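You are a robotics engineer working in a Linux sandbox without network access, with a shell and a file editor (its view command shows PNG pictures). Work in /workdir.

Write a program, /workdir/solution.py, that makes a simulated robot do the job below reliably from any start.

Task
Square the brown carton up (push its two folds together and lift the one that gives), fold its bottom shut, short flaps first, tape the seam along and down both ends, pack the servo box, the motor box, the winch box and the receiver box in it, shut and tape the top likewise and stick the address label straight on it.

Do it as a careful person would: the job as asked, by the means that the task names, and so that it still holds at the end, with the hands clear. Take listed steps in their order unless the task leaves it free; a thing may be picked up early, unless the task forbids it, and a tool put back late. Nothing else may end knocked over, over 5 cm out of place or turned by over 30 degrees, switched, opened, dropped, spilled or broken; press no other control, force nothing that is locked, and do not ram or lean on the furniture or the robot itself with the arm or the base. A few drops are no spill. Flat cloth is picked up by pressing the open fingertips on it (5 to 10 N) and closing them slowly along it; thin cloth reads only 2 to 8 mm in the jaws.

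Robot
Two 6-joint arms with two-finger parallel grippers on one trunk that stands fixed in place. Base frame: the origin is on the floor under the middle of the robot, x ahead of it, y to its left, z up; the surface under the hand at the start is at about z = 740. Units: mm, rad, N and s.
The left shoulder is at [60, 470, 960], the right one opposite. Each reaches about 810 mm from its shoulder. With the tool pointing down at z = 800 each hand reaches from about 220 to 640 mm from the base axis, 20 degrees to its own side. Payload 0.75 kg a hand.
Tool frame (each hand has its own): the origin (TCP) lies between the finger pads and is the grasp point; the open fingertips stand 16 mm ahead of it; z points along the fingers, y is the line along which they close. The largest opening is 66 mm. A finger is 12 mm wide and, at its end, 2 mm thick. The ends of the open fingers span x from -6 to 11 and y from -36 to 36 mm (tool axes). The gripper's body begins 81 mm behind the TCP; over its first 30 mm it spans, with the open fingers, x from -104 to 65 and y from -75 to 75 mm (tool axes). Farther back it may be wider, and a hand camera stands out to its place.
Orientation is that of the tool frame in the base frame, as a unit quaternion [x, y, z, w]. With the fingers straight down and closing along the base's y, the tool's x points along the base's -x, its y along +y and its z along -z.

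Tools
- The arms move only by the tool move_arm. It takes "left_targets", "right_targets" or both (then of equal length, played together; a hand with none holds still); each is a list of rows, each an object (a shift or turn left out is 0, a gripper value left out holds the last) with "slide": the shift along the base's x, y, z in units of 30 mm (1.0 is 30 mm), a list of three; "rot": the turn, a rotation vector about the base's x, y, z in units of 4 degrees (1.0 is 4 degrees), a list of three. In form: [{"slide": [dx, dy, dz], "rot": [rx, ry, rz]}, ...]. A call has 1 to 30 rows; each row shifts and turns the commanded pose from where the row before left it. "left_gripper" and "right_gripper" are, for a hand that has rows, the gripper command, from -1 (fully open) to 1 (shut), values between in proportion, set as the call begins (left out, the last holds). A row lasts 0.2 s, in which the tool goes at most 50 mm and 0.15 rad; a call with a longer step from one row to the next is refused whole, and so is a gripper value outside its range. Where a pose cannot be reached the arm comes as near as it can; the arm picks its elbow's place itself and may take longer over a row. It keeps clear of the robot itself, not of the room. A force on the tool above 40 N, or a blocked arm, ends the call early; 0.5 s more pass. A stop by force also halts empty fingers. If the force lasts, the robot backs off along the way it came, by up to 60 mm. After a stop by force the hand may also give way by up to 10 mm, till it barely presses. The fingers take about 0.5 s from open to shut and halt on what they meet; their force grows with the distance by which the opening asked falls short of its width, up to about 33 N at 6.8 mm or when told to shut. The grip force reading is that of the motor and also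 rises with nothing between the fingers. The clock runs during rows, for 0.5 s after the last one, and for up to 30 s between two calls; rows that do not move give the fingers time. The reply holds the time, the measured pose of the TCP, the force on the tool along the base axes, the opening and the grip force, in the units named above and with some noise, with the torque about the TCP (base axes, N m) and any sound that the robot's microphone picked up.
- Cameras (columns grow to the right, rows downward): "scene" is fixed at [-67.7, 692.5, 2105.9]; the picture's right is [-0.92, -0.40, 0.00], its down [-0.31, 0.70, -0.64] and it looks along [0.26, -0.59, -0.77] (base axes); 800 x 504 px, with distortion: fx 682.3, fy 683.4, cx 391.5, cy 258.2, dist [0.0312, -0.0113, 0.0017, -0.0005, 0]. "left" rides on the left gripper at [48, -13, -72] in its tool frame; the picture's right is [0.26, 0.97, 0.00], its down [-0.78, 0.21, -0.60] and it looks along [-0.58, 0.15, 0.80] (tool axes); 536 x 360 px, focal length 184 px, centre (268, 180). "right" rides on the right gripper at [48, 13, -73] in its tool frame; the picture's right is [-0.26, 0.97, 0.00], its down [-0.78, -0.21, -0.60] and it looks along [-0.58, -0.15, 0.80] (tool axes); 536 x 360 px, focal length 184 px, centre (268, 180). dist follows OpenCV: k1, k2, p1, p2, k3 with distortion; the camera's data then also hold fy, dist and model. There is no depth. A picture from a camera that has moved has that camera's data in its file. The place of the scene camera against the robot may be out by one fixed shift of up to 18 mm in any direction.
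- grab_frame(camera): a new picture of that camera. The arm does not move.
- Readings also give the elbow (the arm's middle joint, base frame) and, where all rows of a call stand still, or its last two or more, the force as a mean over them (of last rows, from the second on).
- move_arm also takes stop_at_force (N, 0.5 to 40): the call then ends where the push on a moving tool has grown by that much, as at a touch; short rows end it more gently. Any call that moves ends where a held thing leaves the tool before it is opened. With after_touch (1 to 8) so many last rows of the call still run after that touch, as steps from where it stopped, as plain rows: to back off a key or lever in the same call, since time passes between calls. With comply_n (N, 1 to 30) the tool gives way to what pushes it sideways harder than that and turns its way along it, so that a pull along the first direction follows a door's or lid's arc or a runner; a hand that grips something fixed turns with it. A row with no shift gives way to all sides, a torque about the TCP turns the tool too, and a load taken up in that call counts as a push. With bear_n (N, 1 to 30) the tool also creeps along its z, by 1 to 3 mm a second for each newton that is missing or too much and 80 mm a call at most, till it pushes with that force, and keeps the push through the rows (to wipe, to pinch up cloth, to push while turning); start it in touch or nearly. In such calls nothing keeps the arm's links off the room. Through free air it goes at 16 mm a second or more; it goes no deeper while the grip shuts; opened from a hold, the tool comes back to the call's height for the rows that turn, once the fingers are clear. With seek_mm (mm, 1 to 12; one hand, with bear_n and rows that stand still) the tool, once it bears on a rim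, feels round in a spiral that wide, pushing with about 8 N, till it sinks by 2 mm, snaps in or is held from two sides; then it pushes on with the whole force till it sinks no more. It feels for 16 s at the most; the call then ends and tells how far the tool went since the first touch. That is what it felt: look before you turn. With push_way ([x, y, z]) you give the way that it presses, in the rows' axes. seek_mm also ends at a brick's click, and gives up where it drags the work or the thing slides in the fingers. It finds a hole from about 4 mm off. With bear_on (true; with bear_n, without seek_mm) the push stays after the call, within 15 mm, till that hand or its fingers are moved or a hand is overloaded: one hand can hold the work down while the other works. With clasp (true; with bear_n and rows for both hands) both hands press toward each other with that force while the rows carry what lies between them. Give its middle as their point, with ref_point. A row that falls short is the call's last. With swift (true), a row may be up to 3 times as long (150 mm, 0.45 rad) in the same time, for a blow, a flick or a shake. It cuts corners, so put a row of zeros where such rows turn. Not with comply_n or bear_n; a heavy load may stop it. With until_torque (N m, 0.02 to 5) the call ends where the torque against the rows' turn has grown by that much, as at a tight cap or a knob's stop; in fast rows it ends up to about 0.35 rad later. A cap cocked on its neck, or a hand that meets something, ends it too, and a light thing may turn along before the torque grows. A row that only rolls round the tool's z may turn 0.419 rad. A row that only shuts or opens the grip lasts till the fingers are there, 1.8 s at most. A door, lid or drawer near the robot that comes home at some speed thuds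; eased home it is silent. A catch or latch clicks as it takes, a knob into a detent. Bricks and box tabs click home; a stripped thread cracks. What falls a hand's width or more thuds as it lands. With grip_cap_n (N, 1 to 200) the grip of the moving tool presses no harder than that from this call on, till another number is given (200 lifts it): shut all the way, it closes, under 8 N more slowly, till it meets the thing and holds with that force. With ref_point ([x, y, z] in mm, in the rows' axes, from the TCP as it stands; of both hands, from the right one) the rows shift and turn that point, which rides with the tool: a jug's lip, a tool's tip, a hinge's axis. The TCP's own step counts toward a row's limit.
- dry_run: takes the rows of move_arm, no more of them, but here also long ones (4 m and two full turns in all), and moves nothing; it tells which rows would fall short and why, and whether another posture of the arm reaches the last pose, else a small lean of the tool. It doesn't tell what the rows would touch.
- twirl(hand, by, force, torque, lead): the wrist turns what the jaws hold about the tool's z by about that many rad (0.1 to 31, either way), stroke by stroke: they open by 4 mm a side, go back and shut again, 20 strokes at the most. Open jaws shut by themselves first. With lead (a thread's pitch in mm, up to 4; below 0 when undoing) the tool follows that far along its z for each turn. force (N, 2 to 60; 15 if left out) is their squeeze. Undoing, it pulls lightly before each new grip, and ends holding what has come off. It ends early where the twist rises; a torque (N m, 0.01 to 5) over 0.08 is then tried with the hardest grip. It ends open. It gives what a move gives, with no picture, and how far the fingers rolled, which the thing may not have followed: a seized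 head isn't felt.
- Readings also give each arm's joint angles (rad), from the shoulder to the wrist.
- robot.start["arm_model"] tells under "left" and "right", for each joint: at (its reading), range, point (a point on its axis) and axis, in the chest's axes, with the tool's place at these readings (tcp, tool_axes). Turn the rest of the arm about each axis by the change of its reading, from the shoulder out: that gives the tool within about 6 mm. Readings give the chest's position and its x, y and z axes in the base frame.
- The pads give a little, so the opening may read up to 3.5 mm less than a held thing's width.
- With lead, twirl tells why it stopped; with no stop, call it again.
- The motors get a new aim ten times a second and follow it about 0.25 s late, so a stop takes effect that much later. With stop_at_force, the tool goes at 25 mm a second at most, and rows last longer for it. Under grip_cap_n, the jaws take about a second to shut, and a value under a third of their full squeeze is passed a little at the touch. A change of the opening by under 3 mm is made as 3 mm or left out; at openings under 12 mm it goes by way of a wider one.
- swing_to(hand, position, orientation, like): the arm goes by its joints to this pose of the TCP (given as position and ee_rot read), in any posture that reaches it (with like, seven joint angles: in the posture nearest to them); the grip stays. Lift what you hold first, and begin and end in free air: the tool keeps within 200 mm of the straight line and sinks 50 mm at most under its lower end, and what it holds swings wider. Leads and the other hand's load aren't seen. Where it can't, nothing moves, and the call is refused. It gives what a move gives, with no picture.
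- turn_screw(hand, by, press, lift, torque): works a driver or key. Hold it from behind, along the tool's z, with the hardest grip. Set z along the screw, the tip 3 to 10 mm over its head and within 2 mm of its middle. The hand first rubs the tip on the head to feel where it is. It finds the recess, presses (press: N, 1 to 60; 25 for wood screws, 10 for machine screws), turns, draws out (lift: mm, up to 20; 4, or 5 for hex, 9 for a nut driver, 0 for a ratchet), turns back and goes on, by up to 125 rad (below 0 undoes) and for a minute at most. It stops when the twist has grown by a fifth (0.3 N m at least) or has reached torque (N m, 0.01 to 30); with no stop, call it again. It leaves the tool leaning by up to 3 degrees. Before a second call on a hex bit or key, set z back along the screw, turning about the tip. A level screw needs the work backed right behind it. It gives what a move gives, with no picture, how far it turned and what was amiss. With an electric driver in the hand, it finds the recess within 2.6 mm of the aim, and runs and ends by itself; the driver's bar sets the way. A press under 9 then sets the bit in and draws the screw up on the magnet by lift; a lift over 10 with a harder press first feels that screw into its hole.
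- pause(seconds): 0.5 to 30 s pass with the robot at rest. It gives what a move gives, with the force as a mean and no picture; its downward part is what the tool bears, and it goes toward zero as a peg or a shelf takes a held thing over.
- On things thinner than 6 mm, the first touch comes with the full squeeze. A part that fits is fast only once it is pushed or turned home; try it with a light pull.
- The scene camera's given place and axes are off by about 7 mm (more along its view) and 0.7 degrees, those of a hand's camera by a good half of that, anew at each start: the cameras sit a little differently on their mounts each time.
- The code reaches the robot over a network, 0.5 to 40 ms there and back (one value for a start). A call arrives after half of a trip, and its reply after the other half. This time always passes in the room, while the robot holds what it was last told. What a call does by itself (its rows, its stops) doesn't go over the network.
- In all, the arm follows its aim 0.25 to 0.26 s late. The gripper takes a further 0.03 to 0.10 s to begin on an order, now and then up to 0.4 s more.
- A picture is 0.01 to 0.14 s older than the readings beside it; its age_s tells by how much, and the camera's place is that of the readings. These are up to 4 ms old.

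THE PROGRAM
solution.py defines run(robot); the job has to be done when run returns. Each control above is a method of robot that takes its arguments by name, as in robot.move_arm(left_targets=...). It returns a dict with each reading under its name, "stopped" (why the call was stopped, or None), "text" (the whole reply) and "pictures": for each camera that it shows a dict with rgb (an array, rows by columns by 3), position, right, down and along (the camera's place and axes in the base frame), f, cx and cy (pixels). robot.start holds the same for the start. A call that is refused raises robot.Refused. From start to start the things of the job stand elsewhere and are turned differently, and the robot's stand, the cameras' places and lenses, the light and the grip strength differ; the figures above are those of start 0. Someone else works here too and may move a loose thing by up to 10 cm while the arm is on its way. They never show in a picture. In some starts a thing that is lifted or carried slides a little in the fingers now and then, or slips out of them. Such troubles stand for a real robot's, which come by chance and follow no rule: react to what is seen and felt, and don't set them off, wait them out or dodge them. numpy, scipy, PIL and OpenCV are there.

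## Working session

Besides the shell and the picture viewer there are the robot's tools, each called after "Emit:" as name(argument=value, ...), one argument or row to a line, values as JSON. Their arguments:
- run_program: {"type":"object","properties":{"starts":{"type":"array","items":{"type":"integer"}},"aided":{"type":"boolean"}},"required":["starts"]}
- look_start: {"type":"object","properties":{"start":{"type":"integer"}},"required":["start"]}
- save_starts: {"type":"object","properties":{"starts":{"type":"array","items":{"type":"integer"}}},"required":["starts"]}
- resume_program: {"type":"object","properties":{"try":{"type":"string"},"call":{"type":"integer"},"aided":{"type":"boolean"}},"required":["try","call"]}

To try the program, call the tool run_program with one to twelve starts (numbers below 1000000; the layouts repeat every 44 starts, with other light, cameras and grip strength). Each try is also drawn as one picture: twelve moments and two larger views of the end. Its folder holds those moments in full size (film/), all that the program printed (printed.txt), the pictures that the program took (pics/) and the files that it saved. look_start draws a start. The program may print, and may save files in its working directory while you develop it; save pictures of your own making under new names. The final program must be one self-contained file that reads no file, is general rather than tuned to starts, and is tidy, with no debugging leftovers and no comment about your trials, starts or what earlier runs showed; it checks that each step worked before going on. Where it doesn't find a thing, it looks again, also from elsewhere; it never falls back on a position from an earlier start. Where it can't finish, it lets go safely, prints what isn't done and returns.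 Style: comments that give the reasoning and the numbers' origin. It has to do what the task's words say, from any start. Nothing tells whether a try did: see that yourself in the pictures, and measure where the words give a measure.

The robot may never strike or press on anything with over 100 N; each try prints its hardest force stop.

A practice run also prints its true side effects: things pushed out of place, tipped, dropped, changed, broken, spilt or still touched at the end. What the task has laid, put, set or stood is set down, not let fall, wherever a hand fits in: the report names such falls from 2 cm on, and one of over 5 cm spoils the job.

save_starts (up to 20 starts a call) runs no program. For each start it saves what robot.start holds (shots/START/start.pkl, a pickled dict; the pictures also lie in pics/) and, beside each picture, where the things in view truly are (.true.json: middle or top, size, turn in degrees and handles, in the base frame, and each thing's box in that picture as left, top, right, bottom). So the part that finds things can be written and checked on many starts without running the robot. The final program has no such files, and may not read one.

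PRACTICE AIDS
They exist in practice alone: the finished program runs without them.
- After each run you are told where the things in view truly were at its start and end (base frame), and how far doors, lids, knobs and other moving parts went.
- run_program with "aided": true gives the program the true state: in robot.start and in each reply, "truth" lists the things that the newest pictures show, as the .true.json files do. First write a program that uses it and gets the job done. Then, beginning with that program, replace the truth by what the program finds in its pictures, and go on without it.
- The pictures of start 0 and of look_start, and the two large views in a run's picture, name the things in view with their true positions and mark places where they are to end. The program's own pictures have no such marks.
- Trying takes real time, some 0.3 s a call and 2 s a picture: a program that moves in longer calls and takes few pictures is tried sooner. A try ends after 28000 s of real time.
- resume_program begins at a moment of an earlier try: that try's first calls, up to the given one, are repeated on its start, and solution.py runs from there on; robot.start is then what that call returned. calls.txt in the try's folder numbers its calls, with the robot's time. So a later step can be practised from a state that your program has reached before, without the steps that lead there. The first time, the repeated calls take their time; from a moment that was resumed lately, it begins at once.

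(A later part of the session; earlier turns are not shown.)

```bash
cd /workdir; sed -n 1,420p src/p8_steps.py
```

```text
# ---------------------------------------------------------------- places for the work

TURNING_YAW = 10 * RAD       # its ends then point at the two hands
WORK_YAW = 52 * RAD          # the left hand can then hold the carton while the gun goes down either end
PACKING_YAW = 85 * RAD


def work_place(job):
    """Where the carton is shut: as near to the left arm as board and feeder allow.

    It keeps as far from the table's edge as the board does, and 30 mm from the robot's stand. The
    hand must fit beside the gun.
    """
    room, (x, y, _) = Blocks(job.room(without=GOODS)), job.home['board'].p
    x = max(x + 5, 352)
    for y in np.arange(min(y - 200, max(-140, job.home['tape gun'].p[1] + 270)), -400, -5):
        K = Carton.standing((x, y), WORK_YAW, 'bottom').rim
        outline = [(*K([u * 124, v * 87, 0])[:2], z, 0) for u in (-1, 0, 1) for v in (-1, 0, 1) for z in (TABLE + 5, TABLE + 70)]
        if room.clearance(np.array(outline)) > 22:
            return vec(x, y)
    raise Trouble('there is no free place for the carton')


def tipping_place(job):
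    """Unsquared, the carton is 300 mm long."""
    x, y = work_place(job)
    return vec(x, min(y, job.places['board'].p[1] - 290))


def turning_place(job):
    """With its ends toward the two arms, the carton keeps 40 mm from the board and leaves the hand room by the gun."""
    return vec(job.home['board'].p[0] + 40, min(job.places['board'].p[1] - 272, max(-115, job.places['tape gun'].p[1] + 300)))


def packing_place(job):
    """Side on and well to the right of the board, so that a box can be put down between the two."""
    return vec(job.home['board'].p[0] + 5, max(job.places['tape gun'].p[1] + 190, min(job.places['board'].p[1] - 370, -200)))


# ---------------------------------------------------------------- squaring the carton up

def under_fold(angle, lead, below):
    """A finger's place (y, z) under the right fold, which turns about the front wall's edge."""
    return -LONG / 2 + lead - WIDE * np.cos(angle * RAD), WIDE * np.sin(angle * RAD) - below


def stand_at_folds(job, plans, places, enough):
    """Brings a hand to each fold, at the best of these places along them.

    The left fingertips stand on the table, or the carton would slip under them.
    """
    both = max(possible(plans, places), key=lambda both: min(enough, both[0].room, both[1].room))
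    stop, path = job.confirm('carton', *map(job.enter, both))
    job.body.move({job.left: stop[1:], job.right: path[1:2]}, step=10)
    job.body.move({job.left: stop[1:], job.right: path[1:2]})
    return job.touch(job.left), path


@patient
def crack_carton(job, force, skew):
    """Pushes the flat carton's folds together and lifts the right one till the walls have given.

    The push opens it only by the 3 mm that its line lies above the lower creases. So the fingers
    stand upright, where they meet both layers, and rock through that.
    """
    body, left, right = job.body, job.left, job.right
    C = job.carton.pose
    way = C.R[:, 1]
    body.hands({left: 0, right: 0})
    # Angle of the walls, lean of the tool and push in N.
    steps = ((1.2, -2, force), (7, 6, force), (16, 8, 0.6 * force), (29, 8, 6), (42, 8, 2))

    def plans(x):
        stops = [[placed(TIP, R, C([x, y, z])) for y, z in ((132, 35), (130, 5))]
                 for R in leans((-60, -75, -90), (12, 18, 24), (0, 150, 180, 210), C.R)]
        pushes = [[placed(TIP, C.R @ rx((across + skew) * RAD) @ ry(along * RAD) @ DOWN @ rz(roll),
                          C([np.clip(x, -34, 34), y, z]))
                   for across, (y, z) in [(-2, (-304, 30)), (-2, (-303, 5))]
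                   + [(across, under_fold(a, 4, 1.5 + a / 6)) for a, across, _ in steps]]
                  for along in (0, -15, 15) for roll in (0, np.pi)]
        return job.plan(left, stops), job.plan(right, pushes)

    stop, path = stand_at_folds(job, plans, (-34, 0, -64, 34), 8)
    lift = Z * (job.touch(right).p[2] - path[1].p[2] + 5)
    # The left arm is not led: stretched out, it would read its own friction as a force of 25 N.
    body.move({left: [left.braced(stop, -way * s[2], standing=True) for s in steps],
               right: [right.braced(pose.shifted(lift), way * s[2]) for pose, s in zip(path[2:], steps)]},
              press=body.arms, unled=[left], step=4)
    body.move({left: [stop], right: [path[4].shifted(-way * 4), path[1].shifted(Z * 12), path[0].shifted(Z * 40)]}, step=9)
    retreat(body, left, way * 14 + Z * 4, -90 * stop.R[:, 2])
    job.carton = job.carton.sheared(8 * RAD)


@patient
def open_carton(job):
    """Lifts the right fold of the cracked carton up and over, well past square."""
    body, left, right = job.body, job.left, job.right
    C, shear = job.carton.pose, job.carton.shear / RAD
    body.hands({left: 0, right: OPEN})
    first = under_fold(shear, -16, min(10, 3 * shear - 4))
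    rise = [under_fold(a, 14, min(14, a)) for a in np.linspace(shear, 70, 7)]
    # Creases spring back to 0.4 of their largest fold. On the way over, the carton is slid to the
    # right, to keep its left wall off the goods.
    over = [under_fold(a, slid - CARD / np.sin(a * RAD) + 18 / np.tan(a * RAD), below)
            for a, slid, below in ((90, 11, 14), (98, 8, 15), (108, 5, 16), (134, -35, 20),
                                   (120, -35, 18), (105, -35, 16), (92, -35, 12), (90, -36, 2))]
    risen = Carton(C, 88 * RAD).blocks()

    def plans(x):
        stops = [[placed(TIP, R, C([x, y, z])) for y, z in ((134, 35), (130, 7))]
                 for R in leans((-75, -90, -105), (30, 35, 42), (30, 120, 150, 180, 210), C.R)]
        pushes = [[placed(TIP - Y * OPEN / 2 * np.sign(R[1, 1]), R, C([np.clip(x, -34, 34), y, z]))
                   for y, z in [np.add(first, (-3, 35)), first] + rise + over]
                  for R in (C.R @ rx(20 * RAD) @ ry(along * RAD) @ DOWN @ rz(roll)
                            for along in (0, -15, 15) for roll in (0, np.pi))]
        return job.plan(left, stops, job.room() + risen), job.plan(right, pushes)

    stop, path = stand_at_folds(job, plans, (-34, 0, 34, -64, 64, -74), 10)
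    body.push(right, path[2:10], step=6)
    # The other finger now presses on top, so that the table's friction can take the left hand's place.
    job.touch(right)
    job.bear(right, 16)
    retreat(body, left, -50 * stop.R[:, 2], C.R @ vec(0, 120, 130))
    body.push(right, path[10:12], step=7, bear_n=10, push_way=[0, 0, -1])
    body.push(right, path[12:13], step=7)
    body.push(right, path[13:15], step=7)
    body.push(right, path[15:], step=3)
    retreat(body, right, C.R @ vec(0, -12, 12), Z * 60)
    job.carton = job.carton.sheared(77 * RAD).moved(Pose(-52 * C.R[:, 1]))


def tumbled(carton, edge, away, place, yaw, steps):
    """The carton as it tips `away` over an edge on the table, while it is dragged to a place and yaw.

    A step is the angle that it has tipped by, the part of the drag that is done, and the edge's height.
    """
    def moved(shift, angle, part, lift=0):
        R = rz(part * carton.swing_to(yaw)) @ turn(np.cross(Z, away) * angle * RAD)
        return carton.moved(placed(edge, R, edge + part * shift + Z * lift))

    shift = np.r_[place - moved(0, 90, 1).middle[:2], 0]
    return [moved(shift, *step) for step in steps]


def pinch_flaps(job, *arms):
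    """A flap between the shut jaws reads 2 mm."""
    job.body.hands({arm: 0 for arm in arms})
    if min(arm.width for arm in arms) < 1:
        raise Trouble('a flap is not in the jaws')


def leave_flaps(job, *arms):
    job.body.hands({arm: 50 for arm in arms})
    for arm in arms:
        retreat(job.body, arm, -70 * arm.pose.R[:, 2])


@patient
def tip_up(job, end, place, yaw):
    """Takes the lying carton by the upper flap of that end, and stands it on the other end."""
    body, right = job.body, job.right
    carton = job.carton
    away = carton.pose.R[:, 0] * (1 if end == 'bottom' else -1)
    low = Pose(vec(*carton.middle[:2], TABLE), frame(Z, x=away))
    edge = low([HIGH / 2 + (FLAP if end == 'bottom' else CARD), 0, 0])
    # At about 55 degrees the edge is right under the hand and would jam if it dragged, so there it is lifted.
    way = tumbled(carton, edge, low.R[:, 0], place, yaw,
                  ((25, 0.05), (38, 0.3, 6), (50, 0.75, 14), (55, 1, 14), (58, 1, 2), (70, 1, 1), (80, 1), (90, 1)))
    # The flap is taken in line with the carton's weight. It is bent up, as the hand cannot lie level.
    crease = low @ Pose((-HIGH / 2, 0, WIDE * np.sin(carton.shear) + CARD / 2))
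    paths = []
    for R in leans((0, 15, 30, 45, -15, -30), [90], (90, 270)):
        grip = Pose((-60, 0, 0), R)
        first = crease @ Pose(R=ry(27 * RAD)) @ grip
        paths.append([(first @ Pose((0, 0, -50))).shifted(-Z * 14), first.shifted(-Z * 14), first]
                     + [step.pose @ carton.pose.inv() @ crease @ grip for step in way])
    body.hands({right: 60})
    path, = job.confirm('carton', job.reach(right, paths))
    body.go(right, path[1], step=10, within=2)
    body.go(right, path[2], step=4, grips={right: 0}, rest=2)
    pinch_flaps(job, right)
    job.carton = Carton.standing(place, way[-1].yaw, end, job.carton.shear, carton.folds)
    body.carry(right, path[3:], step=12)
    leave_flaps(job, right)


def sliding(carton, place, yaw, shear):
    """The standing carton on its way to a place, yaw and shear."""
    middle, shift = carton.middle, np.r_[place - carton.middle[:2], 0]
    return [carton.sheared(carton.shear + t * (shear - carton.shear))
            .moved(placed(middle, rz(t * carton.swing_to(yaw)), middle + t * shift)) for t in (0, 0.33, 0.67, 1)]


def flap_paths(way, flap, spot, skews, bends=(0,)):
    """A hand's ways on to a spot of an upright flap, which it may bend outward, and on with the cartons of `way`."""
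    paths = []
    for bent, skew, face in product(bends, skews, (Z, -Z)):
        grip = Pose((*spot, 0), frame(rz(skew * RAD) @ -X, y=face))
        poses = [carton.folded({flap: -bent * RAD} if bent else {}).plate(flap) @ grip for carton in way]
        over = Pose(way[0].plate(flap)(grip.p), poses[0].R)
        paths.append([over @ Pose((0, 0, spot[0] - FLAP - 32)), over] + poses)
    return paths


@patient
def draw_square(job, place, yaw):
    """Each hand pinches a short flap toward a blunt corner; they draw the carton square, and to its place.

    The right hand then bends its flap in and keeps hold of it.
    """
    body, way = job.body, sliding(job.carton, place, yaw, 91 * RAD)
    near, far = job.carton.upper_flaps[:2]
    way += [way[-1].folded({far: a * RAD}) for a in (20, 40)]
    body.hands({job.left: OPEN, job.right: 50})
    # The right hand passes between the long flaps only with its camera on the near side. The left cannot reach that far upright.
    right, left = job.confirm('carton', job.reach(job.right, flap_paths(way, far, (68, -30), (10, 4))[::2]),
                              job.reach(job.left, flap_paths(way[:4], near, (48, -46), (0, -12, 12), (22, 33, 44))))
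    body.go(job.right, right[1], step=12, within=2.5)
    body.go(job.left, left[1], step=12, within=3)
    body.move({job.left: left[2:3], job.right: right[2:3]}, step=7, grips=dict.fromkeys(body.arms, 0), rest=2)
    pinch_flaps(job, *body.arms)
    job.carton = way[3]
    body.move({job.left: left[3:], job.right: right[3:6]}, step=6)
    body.move({job.left: left[-1:], job.right: right[5:]}, step=7)
    job.carton = way[-1]
    leave_flaps(job, job.left)
    return right[-2]


@patient
def crease_short(job):
    """The left hand pushes its short flap right in, in line with the right hand's hold."""
    K, flap = job.carton.rim, job.carton.upper_flaps[0]
    job.body.hands({job.left: 0})
    push, = job.confirm('carton', short_push(job, K.local(job.right.pose.p)[1]))
    job.body.push(job.left, push[1:], step=7)
    leave_short(job)
    job.carton = job.carton.folded({flap: SPRUNG})


def square_up(job, place, yaw):
    """The carton would spring back at the next touch. Short flaps that lean in between the long ones keep it square."""
    eased = draw_square(job, place, yaw)
    job.find('carton', [job.left])
    crease_short(job)
    job.body.go(job.right, eased, step=7)
    leave_flaps(job, job.right)
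    job.carton = job.carton.folded({job.carton.upper_flaps[1]: 25 * RAD})


@patient
def shift_carton(job, place, yaw):
    """Slides the open, standing carton to a place, by a flap."""
    carton, right = job.carton, job.right
    way = sliding(carton, place, yaw, carton.shear)
    job.body.hands({right: 44})
    path, = job.confirm('carton', job.reach(right, [path for flap in carton.upper_flaps if carton.fold(flap) < 35
                                                    for path in flap_paths(way, flap, (60, 0), (0, -20, 20, -40, 40))]))
    job.body.go(right, path[1], step=12, within=2)
    pinch_flaps(job, right)
    job.carton = way[-1]
    job.body.carry(right, path[3:], step=12)
    leave_flaps(job, right)


# ---------------------------------------------------------------- folding an end shut

def on_short(side, angle, reach, along, off=3.0):
    """A point `off` outside a short flap that is folded by `angle`, in the rim's frame."""
    c, s = np.cos(angle * RAD), np.sin(angle * RAD)
    return vec(side * (LONG / 2 - reach * s + off * c), along, -CARD + reach * c + off * s)


def on_long(side, angle, reach, along, off=3.0):
    c, s = np.cos(angle * RAD), np.sin(angle * RAD)
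    return vec(along, side * (WIDE / 2 - reach * s + off * c), reach * c + off * s)


SPRUNG = 52 * RAD      # where a flap comes to rest that was folded right in


def folding(job, flap):
    """A flap's angles, from where it is to right in."""
    return np.linspace(min(job.carton.fold(flap), 60), 91, 7)


def short_push(job, line):
    """Brings the left hand before the short flap on its side, to push it in along a line of the rim's frame."""
    K, shorts = job.carton.rim, job.carton.upper_flaps[:2]
    angles = folding(job, shorts[0])
    points = [on_short(-1, angles[0], 64, line, 45)] + [on_short(-1, a, 64 - a / 7, line) for a in angles]
    return job.reach(job.left, [[placed(TIP, R, K(point)) for point in points]
                                for R in leans((0, -12, -25), (45, 55, 65, 72), (0, 90, 180, 270), K.R)],
                     job.room() + job.carton.blocks(shorts))


def leave_short(job):
    K = job.carton.rim
    retreat(job.body, job.left, K.R @ vec(-15, 0, 20), K.R @ vec(-90, 0, 40), step=14)


@patient
def fold_shorts(job):
    """Pushes the short flaps against each other, and leaves the right jaws as a wedge between their edges.

    Every flap springs back when let go, and the carton slides at a touch. So each push has a
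    counter-push, and each flap is held till the next one lies on it.
    """
    body, left, right = job.body, job.left, job.right
    K, shorts = job.carton.rim, job.carton.upper_flaps[:2]
    angles = folding(job, shorts[1])
    body.hands({left: 0, right: OPEN})
    # The wedge ends far enough from the seam for the first long flap to pass it.
    line, aside, paths = -12, -44, []
    for tilt, skew in product((0, 15, 25), (0, -12, 12)):
        def pose(angle, point, finger):
            R = K.R @ rx(tilt * max(0, 1 - angle / 60) * RAD) @ rz(skew * RAD) @ frame(-Z, x=Y)
            return placed(TIP + Y * finger, R, K(point))
        paths.append([pose(angles[0], on_short(1, angles[0], r, line, 30), 34) for r in (110, 68)]
                     + [pose(a, on_short(1, a, 68 + a / 15, np.interp(a, (60, 91), (line, aside))), 34) for a in angles]
                     + [pose(90, (x, aside, z), 0) for x, z in ((3, -6), (0, -14), (0, -20))])
    wedge, push = job.confirm('carton', job.reach(right, paths), short_push(job, line))
    body.go(right, wedge[1], step=12, within=2)
    body.move({left: push[1:], right: wedge[2:-3]}, step=7)
    body.go(right, *wedge[-3:], step=5)
    leave_short(job)
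    job.carton = job.carton.folded({flap: np.pi / 2 for flap in shorts})


@patient
def fold_first_long(job):
    """The upper left finger folds the long flap on its side and stays on it; the lower one backs the wall."""
    body, left, right = job.body, job.left, job.right
    K, flap = job.carton.rim, job.carton.upper_flaps[2]
    paths = []
    for x, R in product((-50, -65), leans((-90, -75, -60), (35, 45), (90, 270), K.R)):
        across = R[:, 1] * np.sign(R[2, 1]) * OPEN
        last = -across @ K.R[:, 1] - CARD
        # The finger slides down the flap as it folds it, so that its friction holds the carton back.
        points = [on_long(1, 0, 66, x, 40)] + [on_long(1, a, np.interp(a, (0, 52, 91), (70, last + 5, last)), x)
                                               for a in (0, 17, 35, 52, 64, 77, 91)]
        paths.append([placed(TIP, R, K(point) - across / 2) for point in points])
    body.hands({left: OPEN})
    push, = job.confirm('carton', job.reach(left, paths, job.room() + job.carton.blocks([flap])))
    for pose in push[1:5]:
        body.go(left, pose, step=7)
    body.push(left, push[5:], step=7)
    job.bear(left, 14)
    # The long flap now holds the short ones.
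    if right.pose.p[2] < K.p[2] + 20:
        body.go(right, right.pose.shifted(Z * 140), step=15, grips={right: 56})
    job.carton = job.carton.folded(dict.fromkeys(job.carton.upper_flaps[:3], np.pi / 2))


@patient
def fold_second_long(job):
    """The right hand folds the last flap, in line with the left finger at the wall, or the carton would turn."""
    body, left, right = job.body, job.left, job.right
    K, (first, flap) = job.carton.rim, job.carton.upper_flaps[2:]
    x = max(-50, K.local(left.pose(TIP))[0])
    body.hands({right: 0})
    angles = folding(job, flap)
    points = [on_long(-1, angles[0], 70, x, 35)] + [on_long(-1, a, 70 - a / 9, x) for a in angles]
    paths = [[placed(TIP, R, K(point)) for point in points] for R in leans((90, 105, 120), (30, 42), (0, 90, 180, 270), K.R)]
    path, = job.confirm('carton', job.reach(right, paths, job.room() + job.carton.blocks([flap])))
    body.push(right, path[1:5], step=7)
    body.push(right, path[5:], step=7)
    job.bear(right, 10)
    retreat(body, left, K.R @ vec(0, 12, 30), K.R @ vec(0, 50, 50), step=12)
    job.carton = job.carton.folded({flap: np.pi / 2, first: SPRUNG})


@patient
def hold_seam(job):
    """One left finger folds the first long flap down again; the other lands on the second one."""
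    body, left, right = job.body, job.left, job.right
    K, flap = job.carton.rim, job.carton.upper_flaps[2]
    paths = []
    for R in leans((0, -12, -24), (35, 45, 55, 65), (0, 180), K.R):
        across = R[:, 1] * np.sign(R[:, 1] @ K.R[:, 1]) * 62
        x = -97 + across @ K.R[:, 0]
        paths.append([placed(TIP, R, K(on_long(1, a, 56, x, 5)) - across / 2) for a in (20, 40, 56, 72, 90)])
    body.hands({left: 60})
    hold, = job.confirm('carton', job.reach(left, paths, job.room() + job.carton.blocks([flap])))
    body.push(left, hold[1:], step=7)
    job.bear(left, 16)
    if right.pose.p[2] < K.p[2] + 40:
        retreat(body, right, Z * 30, K.R @ vec(30, -30, 80))
    job.carton = job.carton.folded({flap: np.pi / 2})


def fold_shut(job):
    """Short flaps first, then the long ones; the left hand stays on the seam."""
    def check(free, *least):
        job.find('carton', [free])
        if any(job.carton.fold(flap) < angle for flap, angle in zip(job.carton.upper_flaps, least)):
            raise Trouble('a flap has not stayed down')

    folds = [job.carton.fold(flap) for flap in job.carton.upper_flaps]
    if folds[2] < 35:
        fold_shorts(job)
        check(job.left, 70, 70)
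    if min(folds[2:]) < 80:
        fold_first_long(job)
        check(job.right, 60, 60, 75)
        fold_second_long(job)
        check(job.left, 60, 60, 35, 75)
    hold_seam(job)
    check(job.right, 60, 60, 80, 80)


# ---------------------------------------------------------------- taping

ROLLER = vec(141.5, -50.5, 0)
GUN_BALLS = np.array([(x, -18, 0, 22) for x in (-135, -100, -65, -30)]
                     + [(40, 7, 0, 58), (100, -40, 0, 30), (135, -45, 0, 28)], float)
END, TOP = LONG / 2 + CARD + 12, 14.5      # where the roller's middle is when it touches an end wall or the top
```

```bash
cd /workdir; sed -n 420,830p src/p8_steps.py
```

```text
def gun_grip(slant):
    """At the root of the handle, next to the gun's weight, where it does not swivel in the jaws.

    With the fingers slanted away from the roller, the wrist stays well bent along the seam.
    """
    return Pose((-47, -18.7, -2), ry(slant * RAD) @ DOWN @ rz(np.pi))


def within_roll(arm, grip):
    """The wrist's roll has a gap just where the gun's grip falls; a thing that is taken askew turns into line."""
    grips = [Pose(grip.p, rz(askew * RAD) @ grip.R) for askew in (0, 4, -4, 8, -8, 12, -12)]
    return next((g for g in grips if arm.postures(g) and arm.postures(g.shifted(Z * 70))), grip)


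@patient
def take_gun(job):
    body, right, gun = job.body, job.right, job.pose('tape gun')
    slant = next((s for s in (13, 9, 5, 0, -10) if right.slack((gun @ gun_grip(s)).shifted(Z * 60)) > 20), -25)
    grip = within_roll(right, gun @ gun_grip(slant))
    body.hands({right: OPEN})
    (_, grip), = job.confirm('tape gun', job.reach(right, [[grip.shifted(Z * 60), grip]], job.carton.blocks(), []))
    body.go(right, grip, step=10, within=2, grips={right: 50})
    if not 17 < body.grip(right, 0) < 26:
        raise Trouble('the tape gun is not in the jaws')
    job.origin['tape gun'] = job.home['tape gun']
    job.take('tape gun', right, GUN_BALLS, gun_grip(slant).inv())
    body.carry(right, [grip.shifted(Z * 30)], step=6)
    body.carry(right, [grip.shifted(Z * 110)], step=15)
    job.track('tape gun', job.glance('tape gun'), 4)


def put_back(job, name):
    """Sets what a hand holds down where it was taken. It may have slid in the jaws, so it is looked at on the way."""
    for above in (130, 70):
        job.track(name, job.glance(name), 5)
        arm, pose = job.held[name]
        grip = within_roll(arm, job.origin[name] @ pose.inv())
        travel(job.body, arm, grip.shifted(Z * above), job.everything(), margin=15, within=2)
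    job.body.carry(arm, [grip.shifted(Z * 8)], step=12)
    job.body.push(arm, [grip.shifted(-Z * 4)], step=3)
    job.body.grip(arm, min(OPEN, arm.width + 30))
    job.leave(name, grip @ pose)
    job.body.go(arm, grip.shifted(Z * 90), step=15)


def aimed(job, angle, x, z):
    """The tool's pose with the roller at (x, z) of the rim, and the gun pointing `angle` down from the seam."""
    K = job.carton.rim
    return placed(ROLLER, K.R @ ry(angle * RAD) @ rx(np.pi / 2), K([x, 0, z])) @ job.held['tape gun'][1].inv()


def tape_plan(job):
    way = [aimed(job, *stop) for stop in ((130, END + 45, -66), (130, END + 28, -66), (130, END, TOP), (86, 100, TOP),
                                          (86, -END, TOP), (30, -END, 0), (30, -END, -45))]
    plan = job.plan(job.right, [way[:2]], beyond=way[2:])
    if min(abs(q[4]) for q in job.right.traced(plan.posture, between(way)) or [[0] * 6]) < 0.25:
        raise Trouble('the wrist would come straight along the seam')
    return plan


def run_tape(job, plan):
    """One strip: up the right end, along the seam and down the left end.

    The gun twists in the jaws like a spring. Held aslant to the card, it evens out the roller's push.
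    """
    body, left, right = job.body, job.left, job.right
    gun = partial(aimed, job)

    def look():
        views = job.glance('carton')
        job.track('carton', views, 4)
        job.track('tape gun', views, 3)

    def roll(way, force, *path, step=7):
        body.push(right, path, step=step, bear_n=force, push_way=(job.carton.rim.R @ way).tolist())

    def free(*path):
        """Off the card; the push has left the arm's aim off, so each pose is reached before the next."""
        right.lag = np.zeros(6)
        for pose in path:
            body.carry(right, [pose], step=7, within=3)

    job.enter(plan)
    look()
    body.carry(right, [gun(130, END + 28, -66), gun(130, END + 3, -66)], step=10)
    roll(-X, 4, *[gun(130, END, -66)] * 4, gun(130, END, 4), step=5)
    free(gun(120, END + 3, TOP + 4), gun(86, END - 18, TOP + 3))
    roll(-Z, 5, *[gun(86, END - 18, TOP)] * 4, gun(86, -20, TOP))

    # The tape now holds the flaps. The left hand makes way, and holds the carton beside the seam.
    K = job.carton.rim
    body.go(left, left.pose.shifted(Z * 60), step=15)
    pin_down(job, K, ((-70, 62), (-50, 62)), leans((-60, -75, -90), (45, 55, 65), (0, 90, 180, 270), K.R))
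    roll(-Z, 5, gun(86, 14 - END, TOP))
    free(gun(70, 8 - END, TOP + 4), gun(45, -END - 4, TOP), gun(30, -END - 3, -2))
    roll(X, 3, *[gun(30, -END, -2)] * 4, gun(30, -END, -41), step=5)
    # Tipped forward, the gun brings its blade on to the tape.
    for a in (44, 52, 58, 64):
        roll(X, 3, gun(a, -END, -41), step=5)
    free(gun(55, -END - 25, -41), gun(55, -END - 40, 40))
    body.carry(right, [gun(75, -END - 40, 110)], step=15)
    retreat(body, left, Z * 70)


def pin_down(job, top, spots, axes=None):
    """The left fingertips press on one of these spots of a level face, and stay there."""
    job.body.hands({job.left: 0})
    paths = [[placed(TIP, R, top([x, y, z])) for z in (35, 7)] for x, y in spots
             for R in axes or leans((-55, -80, -105), (40, 52, 64), (0, 180, 90, 270))]
    job.body.go(job.left, job.reach(job.left, paths, job.everything(), []).path[1], step=8, within=2)
    job.bear(job.left, 20)


def tape_shows(job, view):
    """For spots along the seam and down both ends: whether the view shows them a stronger orange than the card beside."""
    spots = [(side * (LONG + CARD) / 2, z) for side in (-1, 1) for z in (-12, -26, -40)] + [(x, CARD) for x in range(-110, 111, 20)]
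    points = job.carton.rim([[(x, y, z) for y in (-12, 12, -40, 40)] for x, z in spots])
    pixels, depth = view.pixels(points), view.camera().local(points)[..., 2]
    clear = (np.abs(view.cast(job.things(), pixels.reshape(-1, 2))[0].reshape(depth.shape) - depth) < 12) & (sampled(view.clear, pixels) > 0.99)
    orange = tint(sampled(cv2.blur(view.image, (3, 3)), pixels)).sum(-1)
    # Tape stands out by 0.3 to 0.6, and bare card by under 0.1.
    return clear.all(1) & (orange[:, :2].min(1) - orange[:, 2:].mean(1) > 0.15)


def tape_holds(job):
    """The hands look at the ends and the seam till tape has shown all along. Where it glares it shows only from elsewhere."""
    K, shown = job.carton.rim, False
    for (x, z, tilts, aside), arm in product(((115, -15, (45, 55), 0), (40, 0, (15, 30), 0), (115, -15, (40, 60), 35)), job.body.arms):
        inward = K.yaw / RAD + 180 * (arm is job.right) - arm.side * aside
        try:
            view = job.look(arm, K([-arm.side * x, 0, z]), (inward - 15, inward, inward + 15), tilts, (210, 270), gaze=10)
        except Trouble:
            continue
        job.track('carton', [view], 3)
        shown |= tape_shows(job, view)
        if shown.all():
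            return True
    return False


def shut_and_tape(job):
    fold_shut(job)
    for attempt in range(3):
        try:
            take_gun(job)
            plan = tape_plan(job)
            break
        except Trouble:
            if attempt == 2:
                raise
            let_go(job, job.right)
    run_tape(job, plan)
    put_back(job, 'tape gun')


def return_gun(job):
    take_gun(job)
    put_back(job, 'tape gun')


# ---------------------------------------------------------------- turning the carton over

@patient
def slide_shut(job, place, yaw):
    """Both open hands clasp the shut carton's ends and take it along the table."""
    body = job.body
    line = job.carton.rim @ Pose((0, 0, -26))
    end = Pose(vec(*place, line.p[2]), rz(yaw - np.pi / 2))
    way = [line.toward(end, t) for t in (0, 0.33, 0.67, 1)]
    body.hands({arm: OPEN for arm in body.arms})
    plans = []
    for arm in body.arms:
        side, options = -arm.side, []
        for face, tilt, aslant in product((1, -1), (80, 70, 60, 50), (0, 18)):
            R = rx(side * aslant * RAD) @ ry(-side * tilt * RAD) @ frame(-side * X, y=face * Y)
            tool = placed(TIP, R, (side * (LONG / 2 + 10), 0, 0))
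            off = tool.shifted(X * side * 14)
            options.append([way[0] @ off @ Pose((0, 0, -35)), way[0] @ off] + [step @ tool for step in way] + [end @ off])
        plans.append(job.reach(arm, options))
    paths = dict(zip(body.arms, job.confirm('carton', *plans)))
    body.move({arm: path[1:3] for arm, path in paths.items()}, step=8)
    if body.move({arm: path[2:3] * 8 + path[3:-1] for arm, path in paths.items()}, step=12, press=body.arms, clasp=True, bear_n=3):
        raise Trouble('the hands were stopped while they held the carton')
    job.carton = job.carton.moved(end @ line.inv())
    for arm in body.arms:
        arm.lag = np.zeros(6)
    body.move({arm: path[-1:] for arm, path in paths.items()}, step=6)
    for arm in body.arms:
        retreat(body, arm, -60 * arm.pose.R[:, 2])


@patient
def lay_down(job, place):
    """Takes the near flap that the carton stands on by its right end, and lays the carton on its far wall.

    No other part of the shut carton fits the jaws. The inner finger pushes the short flap aside
    and wedges between the two, so the carton is pinned down while it goes in and comes out.
    """
    body, left, right = job.body, job.left, job.right
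    carton = job.carton
    K = carton.rim
    edge = vec(*K([0, WIDE / 2 + CARD / 2, 0])[:2], TABLE)
    paths = []
    for yaw, tilt in product((5, -5, 15), (24, 30)):
        way = tumbled(carton, edge, K.R[:, 1], place, yaw * RAD, ((5, 0.05), (20, 0.25), (45, 0.6), (70, 0.9), (90, 1)))
        grip = Pose(vec(*K([LONG / 2 - 8, -WIDE / 2, 0])[:2], TABLE + 42), K.R @ ry(-tilt * RAD) @ frame(-X, x=-Z))
        held = [step.pose @ carton.pose.inv() @ grip for step in way]
        paths.append([grip @ Pose((0, 0, -60)), grip @ Pose((0, 0, -40)), grip] + held + [held[-1] @ Pose((0, 0, -60))])
    body.hands({right: 34})
    plan = job.reach(right, paths)
    path, = job.confirm('carton', plan)
    pin_down(job, job.carton.rim, [(-85, -62)])
    body.go(right, path[1], step=10, within=2)
    body.go(right, path[2], step=4, within=3)
    pinch_flaps(job, right)
    retreat(body, left, Z * 40, vec(-20, 150, 90))
    body.carry(right, path[3:-1], step=10)
    job.carton = job.carton.moved(path[-2] @ path[2].inv())
    pin_down(job, Pose(job.carton.middle + Z * (WIDE + CARD) / 2, rz(job.carton.yaw)), [(-25, 85)])
    body.grip(right, 16)
    body.go(right, path[-1], step=6)
    retreat(body, left, Z * 40, vec(-20, 190, 110))


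# ---------------------------------------------------------------- packing

def height(box):
    return 2 * np.abs(box.pose.R[2]) @ box.half


def box_grips(box, slants):
    """Tool poses on a box, in its own frame. A slant leans the fingers toward the camera, about the jaws' line."""
    up = np.argmax(np.abs(box.pose.R[2]))
    point = box.pose.p + Z * max(box.half[up] - 14, 20 - box.half[up])
    return [box.pose.inv() @ Pose(point, frame(-Z, y=way * box.pose.R[:, k]) @ ry(slant * RAD))
            for k in range(3) if k != up and box.half[k] < 27 for way in (1, -1) for slant in slants]


def from_above(pose):
    return [pose.shifted(Z * 55), pose]


def free_slot(job):
    """The top of the lower of two stacks, in the rim's frame. The hand fits in only along the carton's middle line."""
    slots = [vec(54, 0, CARD - HIGH), vec(-54, 0, CARD - HIGH)]
    for name in job.packed:
        x, _, z = job.carton.rim.local(job.pose(name).p) + Z * height(job.block(name)) / 2
        if z > slots[int(x < 0)][2]:
            slots[int(x < 0)] = vec(np.sign(x) * np.clip(abs(x), 44, 64), 0, z)
    return min(slots, key=lambda slot: round(slot[2]))


def into_carton(job, box, grip):
    """The ways in which the hand can bring a box to its slot: along its fingers, with its back toward the middle."""
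    K, slot, hand = job.carton.rim, free_slot(job), box.pose @ grip
    under = Pose(box.pose.p - Z * height(box) / 2, frame(Z, y=hand.R[:, 1]))
    ends = [K @ Pose(slot, rz(flip)) @ under.inv() @ hand for flip in (0, np.pi)]
    return [[end.shifted(Z * 205 - K.R[:, 0] * slot[0] * 0.7), end] for end in ends]


def ease(plans):
    """How comfortable plans are, in mm of clearance; a nearly stretched arm counts as tight."""
    return min(min(plan.room, 3 + min(map(plan.arm.slack, plan.path)) / 8) for plan in plans)


def packing_plans(job, name, box):
    """The right hand's way to a box and from there into the carton."""
    others = job.room(without=[name]) + job.carton.blocks()

    def plans(grip):
        return (job.plan(job.right, [from_above(box.pose @ grip)], others, []),
                job.plan(job.right, into_carton(job, box, grip), job.everything(), [], enough=8))

    return max(possible(plans, box_grips(box, (8, 15, 22, -24, -32))), key=ease)


def relay_plans(job, name):
    """The left hand's way to a box and from there to a spot where the right hand can take it."""
    box, board = job.block(name), job.block('board')
    others = job.room(without=[name]) + job.carton.blocks()
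    long = box.pose.R[:, np.argmax(box.half * (np.abs(box.pose.R[2]) < 0.5))]
    R = rz(np.arctan(long[0] / long[1])) @ box.pose.R

    def plans(y):
        spot = vec(job.home['board'].p[0] - 60, y, TABLE)
        outside = np.max(np.abs(board.pose.local(spot)[:2]) - board.half[:2])
        there = Block(Pose(spot + Z * (height(box) / 2 + height(board) * (outside < 0)), R), 2 * box.half)
        if -25 < outside < 45 or any(np.linalg.norm((job.pose(n).p - spot)[:2]) < 85 for n in GOODS if n != name):
            raise Trouble('there is no free spot for the %s' % name)
        onward = ease(packing_plans(job, name, there))
        both = max(possible(lambda grip: [job.plan(job.left, [from_above(b.pose @ grip)], others, []) for b in (box, there)],
                            box_grips(box, (0, 18, 32, -18, -32, -45))), key=ease)
        return min(onward, ease(both)) - abs(y) / 200, both

    return max(possible(plans, np.arange(-125, 101, 25)), key=lambda found: found[0])[1]


def carry_box(job, name, take, put):
    """Picks a box up and sets it down, along two planned paths."""
    body, arm, box = job.body, take.arm, job.block(name)
    width = 2 * np.abs(take.path[1].R[:, 1] @ box.pose.R) @ box.half
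    (above, grip), = job.confirm(name, job.enter(take))
    body.go(arm, grip, step=10, within=2)
    if not width - 6 < body.grip(arm, width - 7) < width + 3:
        raise Trouble('the %s is not in the jaws' % name)
    job.origin[name] = job.pose(name)
    job.take(name, arm, np.array([[0, 0, 0, np.linalg.norm(box.half) - 6]]), take.path[1].inv() @ box.pose)
    body.carry(arm, [above], step=10)
    job.enter(put)
    above, end = job.confirm('carton', put)[0] if arm is job.right else put.path
    job.track(name, job.glance(name), 3)
    body.carry(arm, [end.toward(above, 0.5)], step=12)
    body.carry(arm, [end.shifted(Z * 6)], step=10)
    job.touch(arm)
    job.leave(name)
    body.grip(arm, width + 14)
    arm.lag = np.zeros(6)
    body.go(arm, end.toward(above, 0.5), above, step=12)


@patient
def pack_box(job, name):
    """What the right hand cannot reach with ease, the left one first brings nearer."""
    job.body.hands({arm: OPEN for arm in job.body.arms})
    try:
        plans = packing_plans(job, name, job.block(name))
    except Trouble:
        plans = None
    if plans and ease(plans) > (0 if name in job.origin else 3.5):
        carry_box(job, name, *plans)
    else:
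        carry_box(job, name, *relay_plans(job, name))
        retreat(job.body, job.left, vec(-20, 170, 130))


# ---------------------------------------------------------------- the label

LABEL = SIZES['label'][0]
BITE = 14.0      # how far the fingertips reach over the label's end


def label_hand(grip, near, slope):
    """The tool's pose when the label's near third, which is stiff in the jaws, slopes down from the frame `near`."""
    return near @ Pose(R=ry(slope * RAD)) @ Pose((BITE, 0, 0)) @ grip


def label_place(job):
    """The middle of the left top flap, along the seam."""
    return job.carton.rim @ Pose((0, WIDE / 4, CARD))


def laying(job, grip):
    """The way down. The far end lands first and then stays where it is."""
    third, slope, poses = LABEL / 3, 32, []
    for droop, above in ((46, 25), (46, 0), (30, 0), (15, 0), (0, 0)):
        c, s = 2 * np.cos(droop * RAD) + np.cos(slope * RAD), 2 * np.sin(droop * RAD) + np.sin(slope * RAD)
        poses.append(label_hand(grip, label_place(job) @ Pose((LABEL / 2 - third * c, 0, third * s + above)), slope))
    return poses


@patient
def take_label(job):
    """Pinches the end that stands out of the feeder, and draws the label off."""
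    body, left = job.body, job.left
    near = job.pose('feeder') @ Pose((-LABEL / 2, 0, 0))

    def plans(grip):
        low, shut = (label_hand(grip, near @ Pose((x, 0, z)), 25) for x, z in ((1, 6), (3, 16)))
        take = [low.shifted(-near.R[:, 0] * 40), low, shut, shut.shifted(near.R @ vec(-100, 0, 70))]
        return job.plan(left, [take], job.everything(), []), job.plan(left, [laying(job, grip)]), grip

    grips = [placed(TIP, R, (0, 0, 0)) for R in leans((0, -15, -30), [90], (90, 270))]
    take, _, grip = max(possible(plans, grips), key=lambda found: ease(found[:2]))
    body.hands({left: 22})
    path, = job.confirm('feeder', job.enter(take))
    body.go(left, path[1], step=6, within=1.5)
    body.go(left, path[2], step=3, grips={left: 0}, rest=3)
    left.load = np.column_stack([grip.local([(x, y, -x / 4) for x in (5, 45, 85) for y in (-30, 0, 30)]), [11] * 9])
    body.go(left, path[3], step=6)
    return grip


@patient
def stick_label(job, grip):
    """The right fingertips stick the label's far end down, the left hand lets go, and the rest is pressed on."""
    body, left, right = job.body, job.left, job.right
    path, = job.confirm('carton', job.reach(left, [laying(job, grip)]))
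    K = label_place(job)
    job.look(right, K([0, 0, 40]), (110, 140, 170), (25, 45), (200, 260))
    body.go(left, path[1], step=5, within=1.5)
    body.go(left, *path[2:], step=4, within=1.5)
    left.load = None
    body.hands({right: 0})
    press = job.reach(right, [[placed(TIP, R, K([38, 0, z])) for z in (35, 5)]
                              for R in leans((40, 70, 100), (0, 15, 30), (0, 90, 180, 270))]).path[1]
    body.go(right, press, step=8, within=2)
    job.bear(right, 8)
    body.go(left, path[-1].shifted(Z * 5), step=2, grips={left: 13}, rest=3)
    body.go(left, path[-1].shifted(K.R @ vec(-30, 0, 9)), step=4)
    retreat(body, left, K.R @ vec(-30, 0, 60), vec(0, 120, 60))
    for x in (-38, -76):
        spot = press.shifted(K.R[:, 0] * x)
        right.lag = np.zeros(6)
        body.go(right, right.pose.shifted(Z * 30), spot.shifted(Z * 25), spot, step=8, within=2)
        job.bear(right, 8)
    retreat(body, right, Z * 120)
    job.packed['label'] = job.carton.pose.inv() @ K
```

```bash
cd /workdir; cat src/p9_run.py src/p7_know.py
```

```text
# ---------------------------------------------------------------- the whole job

def let_go(job, arm):
    """Frees a hand after a step that went wrong, and takes it back the way that its fingers point."""
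    body, name = job.body, next((name for name, (holder, _) in job.held.items() if holder is arm), None)
    arm.lag = np.zeros(6)
    if name and arm.width < max(10, arm.asked + 1.5):
        pose = job.pose(name)
        job.leave(name, Pose((*pose.p[:2], job.origin[name].p[2]), job.origin[name].R))
    if name in job.held:
        retreat(body, arm, Z * 120)
        put_back(job, name)
    elif arm.pose.p[2] < TABLE + 300:
        arm.load = None
        if arm.width > arm.asked + 0.7:
            body.grip(arm, min(OPEN, arm.width + 20))
        retreat(body, arm, -55 * arm.pose.R[:, 2], Z * 70)


def free_hands(job):
    for arm in (job.right, job.left):
        for _ in range(3):
            try:
                let_go(job, arm)
                break
            except Trouble:
                pass


def pursue(job, next_step):
    """Does the step that the state of things calls for, and looks again, till there is none."""
    tried = Counter()
    while max(tried.values(), default=0) < 7:
        step = next_step
        try:
            step, *args = next_step(job, tried) or [None]
            if not step:
                return
            step(job, *args)
        except Trouble as trouble:
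            print('Once more, as %s.' % trouble)
            free_hands(job)
        tried[step] += 1
    raise Trouble('one of its steps fails again and again')


def seen_carton(job):
    job.find('carton', (job.right, job.left))
    return job.carton


def opening(job, tried):
    carton = seen_carton(job)
    if carton.shear < 6 * RAD:
        return (crack_carton, *((20, 0), (23, 0), (23, -3), (26, 3))[tried[crack_carton] % 4])
    if not carton.up:
        return (open_carton,) if carton.shear < 40 * RAD else (tip_up, 'bottom', tipping_place(job), TURNING_YAW)


def shutting(job, tried):
    carton, place = seen_carton(job), work_place(job)
    folds = [carton.fold(flap) for flap in carton.upper_flaps]
    # Only tape keeps both long flaps down. A third strip would not do what two have not done.
    if carton.up not in job.taped and min(folds[2:]) > 75 and (tape_holds(job) or tried[shut_and_tape] > 2):
        job.taped.add(carton.up)
    if carton.up in job.taped:
        job.find('tape gun', [job.right])
        astray = max(np.divide(job.pose('tape gun').gap(job.home['tape gun']), (30, 18 * RAD))) > 1
        return (return_gun,) if astray and tried[return_gun] < 3 else None
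    if max(folds[2:]) > 35:
        return (shut_and_tape,) if carton.near(place, WORK_YAW, 28, 8) or tried[slide_shut] > 2 else (slide_shut, place, WORK_YAW)
    if not job.taped and max(folds[:2]) < 25:
        return square_up if carton.near(place, WORK_YAW, 60, 25) else shift_carton, place, WORK_YAW
    if carton.near(place, WORK_YAW, *((14, 4) if tried[shift_carton] < 3 else (25, 7))):
        return (shut_and_tape,)
    return shift_carton, place, WORK_YAW


def turning_over(job, tried):
    carton, place = seen_carton(job), turning_place(job)
    if carton.up == 'bottom':
        return (lay_down, place + (15, 0)) if carton.near(place, TURNING_YAW, 30, 10) else (slide_shut, place, TURNING_YAW)
    if not carton.up:
        return tip_up, 'top', packing_place(job), PACKING_YAW
    if not carton.near(packing_place(job), PACKING_YAW, 25, 10):
        return shift_carton, packing_place(job), PACKING_YAW


def packing(name):
    def next_step(job, tried):
        job.find(name, (job.right, job.left))
        if np.all(np.abs(job.carton.rim.local(job.pose(name).p)[:2]) < (LONG / 2, WIDE / 2)):
            job.packed[name] = job.carton.pose.inv() @ job.places.pop(name)
        else:
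            return pack_box, name
    return next_step


def label_carton(job):
    stick_label(job, take_label(job))


def labelling(job, tried):
    if 'label' not in job.packed:
        seen_carton(job)
        return (label_carton,)
    K = label_place(job)
    job.track('label', [job.look(job.right, K.p, (60, 100, 140), (10, 30), (220, 280))] + job.glance('label'))


STAGES = ([('open the carton', opening), ('square it up, shut and tape its bottom', shutting), ('turn it over', turning_over)]
          + [('pack the ' + name, packing(name)) for name in GOODS]
          + [('shut and tape its top', shutting), ('stick the label on', labelling)])


def park(job):
    for arm in (job.right, job.left):
        travel(job.body, arm, PARKED[arm.hand], job.everything(), step=45)

# ---------------------------------------------------------------- keeping track of the things

class Moved(Trouble):
    """A thing is not where the step was planned for."""


GUN_BLOCKS = ([((-154, -30, -29), (-15, -4, 18), Pose()), ((60, -63, -29), (154, -10, 29), Pose())]
              + [((-53, -22, -29), (53, 22, 29), Pose((40, 7.5, 0), rz(k * np.pi / 4))) for k in range(4)])


class Job:
    """The robot and what is known about the things."""

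    def __init__(self, robot):
        self.body = Body(robot)
        self.left, self.right = self.body.arms
        self.eyes = Eyes(self.body)
        self.carton = None
        self.last_seen = None      # the carton as the pictures last showed it
        self.places = {}           # name: pose, of what lies about
        self.packed = {}           # name: pose in the carton's frame
        self.held = {}             # name: arm and pose in its tool frame
        self.home = {}             # name: pose at the start
        self.origin = {}           # name: pose to put it back to
        self.taped = set()         # the carton's ends

    # ---- what is where

    def pose(self, name):
        if name == 'carton':
            return Pose(self.carton.middle, self.carton.pose.R)
        if name in self.held:
            return self.held[name][0].pose @ self.held[name][1]
        return self.carton.pose @ self.packed[name] if name in self.packed else self.places[name]

    def block(self, name):
        return Block(self.pose(name), SIZES[name])

    def set_walls(self):
        """The leaflet leans back from behind the feeder, and a wall stands beyond the gun."""
        x, y, _ = self.places['feeder'].p
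        self.leaflet = span(Pose((x + 95, y, TABLE), ry(25 * RAD)), (0, -540, 0), (300, -70, 320))
        self.wall = span(Pose((0, y - 870, TABLE)), (-400, -300, -300), (1200, 0, 1200))

    def room(self, without=()):
        """Everything that lies about, but for the carton."""
        feeder = self.places['feeder']
        blocks = [span(feeder, (-36, -61, -75), (88, 61, 2)), span(feeder, (-58, -39, -2), (0, 39, 2)), self.leaflet, self.wall]
        if 'tape gun' in self.places:
            blocks += [span(self.places['tape gun'] @ part, low, high) for low, high, part in GUN_BLOCKS]
        return blocks + [self.block(name) for name in self.places if name in SIZES and name not in without]

    def everything(self):
        return self.room() + self.carton.blocks()

    def things(self, without=None):
        found = [Thing(SHAPES[name], self.pose(name)) for name in (*self.places, *self.packed, *self.held) if name != without]
        return found + [CartonThing(self.carton)] * (without != 'carton')

    # ---- looking

    def begin(self):
        things, matches = calibrate(self.eyes, survey(self.body, self.eyes))
        for arm in self.body.arms:
            arm.goal = arm.correct(self.eyes.joints[arm.hand].x).pose
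        self.carton = self.last_seen = things.pop('carton').carton
        self.places = {name: thing.pose for name, thing in things.items()}
        self.set_walls()
        for name in things:
            if matches[name].score < 0.6:
                self.find(name, self.body.arms)
        self.home = dict(self.places)

    def glance(self, name):
        """Views from the scene camera, and from those hands that have the thing before their cameras."""
        names, middle = ['scene'], self.pose(name).p
        for arm in self.body.arms:
            local = (arm.pose @ nominal_mount(arm.hand)).local(middle)
            if local[2] + (130 if name == 'carton' else 50) > 0.7 * np.linalg.norm(local[:2]):
                names.append(arm.hand)
        return [self.eyes.view(*self.eyes.shoot(camera)) for camera in names]

    def look(self, arm, point, bearings, tilts=(15, 35), distances=(300, 360), gaze=19):
        """Takes an empty hand to where its camera sees a point along one of these directions; gives that view.

        The point then lies `gaze` degrees from the tool's axis; from 27 on the fingers are in the way.
        """
        mount, options = nominal_mount(arm.hand), []
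        upright = ry(gaze * RAD)
        for R, distance in product(leans(bearings, tilts, (0, 90, 180, 270)), distances):
            options.append([placed(mount.p, R @ upright, point - R[:, 2] * distance)] * 2)
        plan = self.plan(arm, options, self.everything(), [], enough=30)
        if plan.room < 15:
            raise Trouble('the %s hand has no room to look from there' % arm.hand)
        travel(self.body, arm, plan.posture, self.everything(), step=45)
        self.body.hands({arm: OPEN})
        return self.eyes.view(*self.eyes.shoot(arm.hand))

    def guess(self, name, spread, state=None):
        """A thing as it is thought to be, or in another state, free to move as far as it can."""
        if name in self.held:
            arm, pose = self.held[name]
            return HeldThing(SHAPES[name], arm.pose, state or pose, spread)
        if name != 'carton':
            return Thing(SHAPES[name], state or self.pose(name), spread * ON_TABLE)
        carton = state or self.carton
        loose = {flap: 1.5 for flap in CartonThing.FLAPS if carton.shear > 20 * RAD and flap[1] not in self.taped}
        return CartonThing(carton, spread * ON_TABLE, 1 if self.taped else 6, {**loose, **dict.fromkeys(carton.loose_flaps, 7)})

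    def accept(self, name, thing):
        if name == 'carton':
            self.carton = self.last_seen = thing.carton
        elif name in self.held:
            arm, before = self.held[name]
            self.held[name] = arm, arm.pose.inv() @ thing.pose
            arm.load[:, :3] = self.held[name][1](before.local(arm.load[:, :3]))
        elif name in self.packed:
            self.packed[name] = self.carton.pose.inv() @ thing.pose
        else:
            self.places[name] = thing.pose

    def track(self, name, views, spread=8, thorough=False):
        """Fits a thing near where it is thought to be, and takes that in unless the views speak against it."""
        others = self.things(name)
        match, thing = likeliest(views, others, [self.guess(name, spread)])

        def consider(states):
            nonlocal match, thing
            rival = likeliest(views, others, [self.guess(name, spread, state) for state in states], (5, 2, 1.2), 1)
            if rival[0].support > match.support + 12:
                match, thing = rival

        # Edges draw the fit only from near by, so a thing's other shapes and swivels are tried one by one.
        if name in self.held and match.part < 0.85:
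            consider([Pose(R=ry(a * RAD)) @ self.held[name][1] for a in (-45, -30, -15, 15, 30, 45)])
        if name == 'carton' and match.part < 0.88 and not self.taped:
            consider([thing.carton.sheared(shear) for shear in thing.carton.shear + vec(-20, -10, -5, 5, 10) * RAD if shear > 0])
        for flap in thing.carton.upper_flaps[::-1] if name == 'carton' and thorough and self.carton.up else ():
            if flap in thing.carton.loose_flaps:
                consider([thing.carton.folded({flap: a * RAD}) for a in (-10, 25, 55, 90) if abs(a - thing.carton.fold(flap)) > 18])
        if match.part > 0.6:
            self.accept(name, thing)
        return match

    def states(self, name):
        """The ways in which a thing may have come to rest."""
        if name == 'carton':
            cartons = [self.carton] + [self.last_seen] * (self.last_seen is not self.carton)
            if not self.taped:
                cartons += [c.sheared(shear * RAD) for c in cartons for shear in ((42, 54, 66, 78, 90) if c.up else (3, 14, 28, 42, 56, 70))]
            return [self.guess(name, 15, c) for c in cartons]
        pose = self.pose(name)
        if name not in GOODS:
            return [self.guess(name, 15)]
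        levels = [TABLE, TABLE + SIZES['board'][2]]
        return [self.guess(name, 15)] + [self.guess(name, 15, Pose((*pose.p[:2], z + np.abs(R[2]) @ SIZES[name] / 2), R))
                                         for R in (np.eye(3), ry(np.pi / 2), rx(np.pi / 2)) for z in levels]

    def hunt(self, name, views, far):
        """Searches the views for a thing in each of its states, up to `far` from where it was."""
        others, views = self.things(name), [view.frozen() for view in views]
        step, turns = (9, range(-75, 91, 15)) if name in GOODS else (12, range(-40, 41, 10) if far < 200 else range(-180, 180, 12))
        candidates = (thing for state in self.states(name)
                      for thing in search(views, others, state, patch(far, far, step), np.array(turns) * RAD)[:3])
        match, thing = likeliest(views, others, candidates, enough=0.85 if name == 'carton' else 0.7)
        if match.part > 0.6 and match.shown > 20:
            self.accept(name, thing)
        return match

    def find(self, name, free, spread=8):
        """Makes sure of where a thing is; if need be the `free` arms go and look from other sides."""
        views = self.glance(name)
        sides = [(arm, -arm.side * bearing) for bearing in (60, 0, 120) for arm in free]
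        while True:
            match = self.track(name, views, spread, True)
            # It is sought as far as someone may have moved it; in the last looks, as far as it may have fallen.
            far = 130 if len(sides) > 1 else 240
            if name not in self.held and match.part < 0.75 and self.hunt(name, views, far).support > match.support:
                match = self.track(name, views, spread, True)
            if match.sure or not sides:
                break
            arm, bearing = sides.pop(0)
            try:
                views.append(self.look(arm, self.pose(name).p, (bearing - 30, bearing, bearing + 30)))
            except Trouble:
                pass
        if match.score < 0.5:
            raise Trouble('the %s is not to be seen' % name)
        self.review(views, name)

    def review(self, views, seen):
        """Others work here too: searches for whatever else ought to show in these views and does not."""
        names, things = list(self.places), self.things()
        for name, match in zip(names, fit([view.frozen() for view in views], things, things[:len(names)], [2])):
            if name != seen and match.shown > 40 and match.part < 0.25:
                self.hunt(name, views, 130)

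    def confirm(self, name, *plans):
        """Looks once more from the beginning of the plans, and gives their paths, shifted with the thing."""
        before, match = self.pose(name), self.track(name, self.glance(name), 5)
        if match.refuted:
            self.find(name, [plan.arm for plan in plans])
            raise Moved
        if max(np.divide(before.gap(self.pose(name)), (8, 6 * RAD))) > 1:
            raise Moved
        return [[self.pose(name) @ before.inv() @ pose for pose in plan.path] for plan in plans]

    # ---- moving among them

    def plan(self, arm, options, keep=None, work=None, **more):
        """The best of these paths; see `choose`. The carton is the work unless told otherwise."""
        return choose(self.body, arm, options, self.room() if keep is None else keep,
                      self.carton.blocks() if work is None else work, **more)

    def enter(self, plan):
        """Takes the arm to the beginning of a planned path."""
        if plan.room < -3:
            raise Trouble('the %s hand has no room for its next step' % plan.arm.hand)
        travel(self.body, plan.arm, plan.posture, self.everything(), margin=15, within=2)
        return plan

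    def reach(self, arm, *options, **more):
        return self.enter(self.plan(arm, *options, **more))

    def bear(self, arm, force):
        """Leaves the hand pressing down."""
        self.body.play({arm: [arm.goal] * 12}, press=[arm], bear_n=force, push_way=[0, 0, -1], bear_on=True)

    def touch(self, arm):
        """Lets the fingertips down till they rest, and gives the hand's pose there."""
        self.body.push(arm, [arm.goal] * 8, bear_n=4, push_way=[0, 0, -1])
        arm.goal = arm.pose
        return arm.pose

    def take(self, name, arm, balls, pose):
        """Notes that a thing is in the jaws, at a pose in the tool frame; `balls` lie round it in its own frame."""
        del self.places[name]
        self.held[name], arm.load = (arm, pose), np.column_stack([pose(balls[:, :3]), balls[:, 3]])

    def leave(self, name, pose=None):
        self.places[name] = pose or self.pose(name)
        self.held.pop(name)[0].load = None


def patient(step):
    """Begins a step anew when its thing turns out to have moved while the arm was on its way."""
    def again(*args):
        for _ in range(4):
            try:
                return step(*args)
            except Moved:
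                pass
        raise Trouble('the work does not stay where it is seen')
    return again
```

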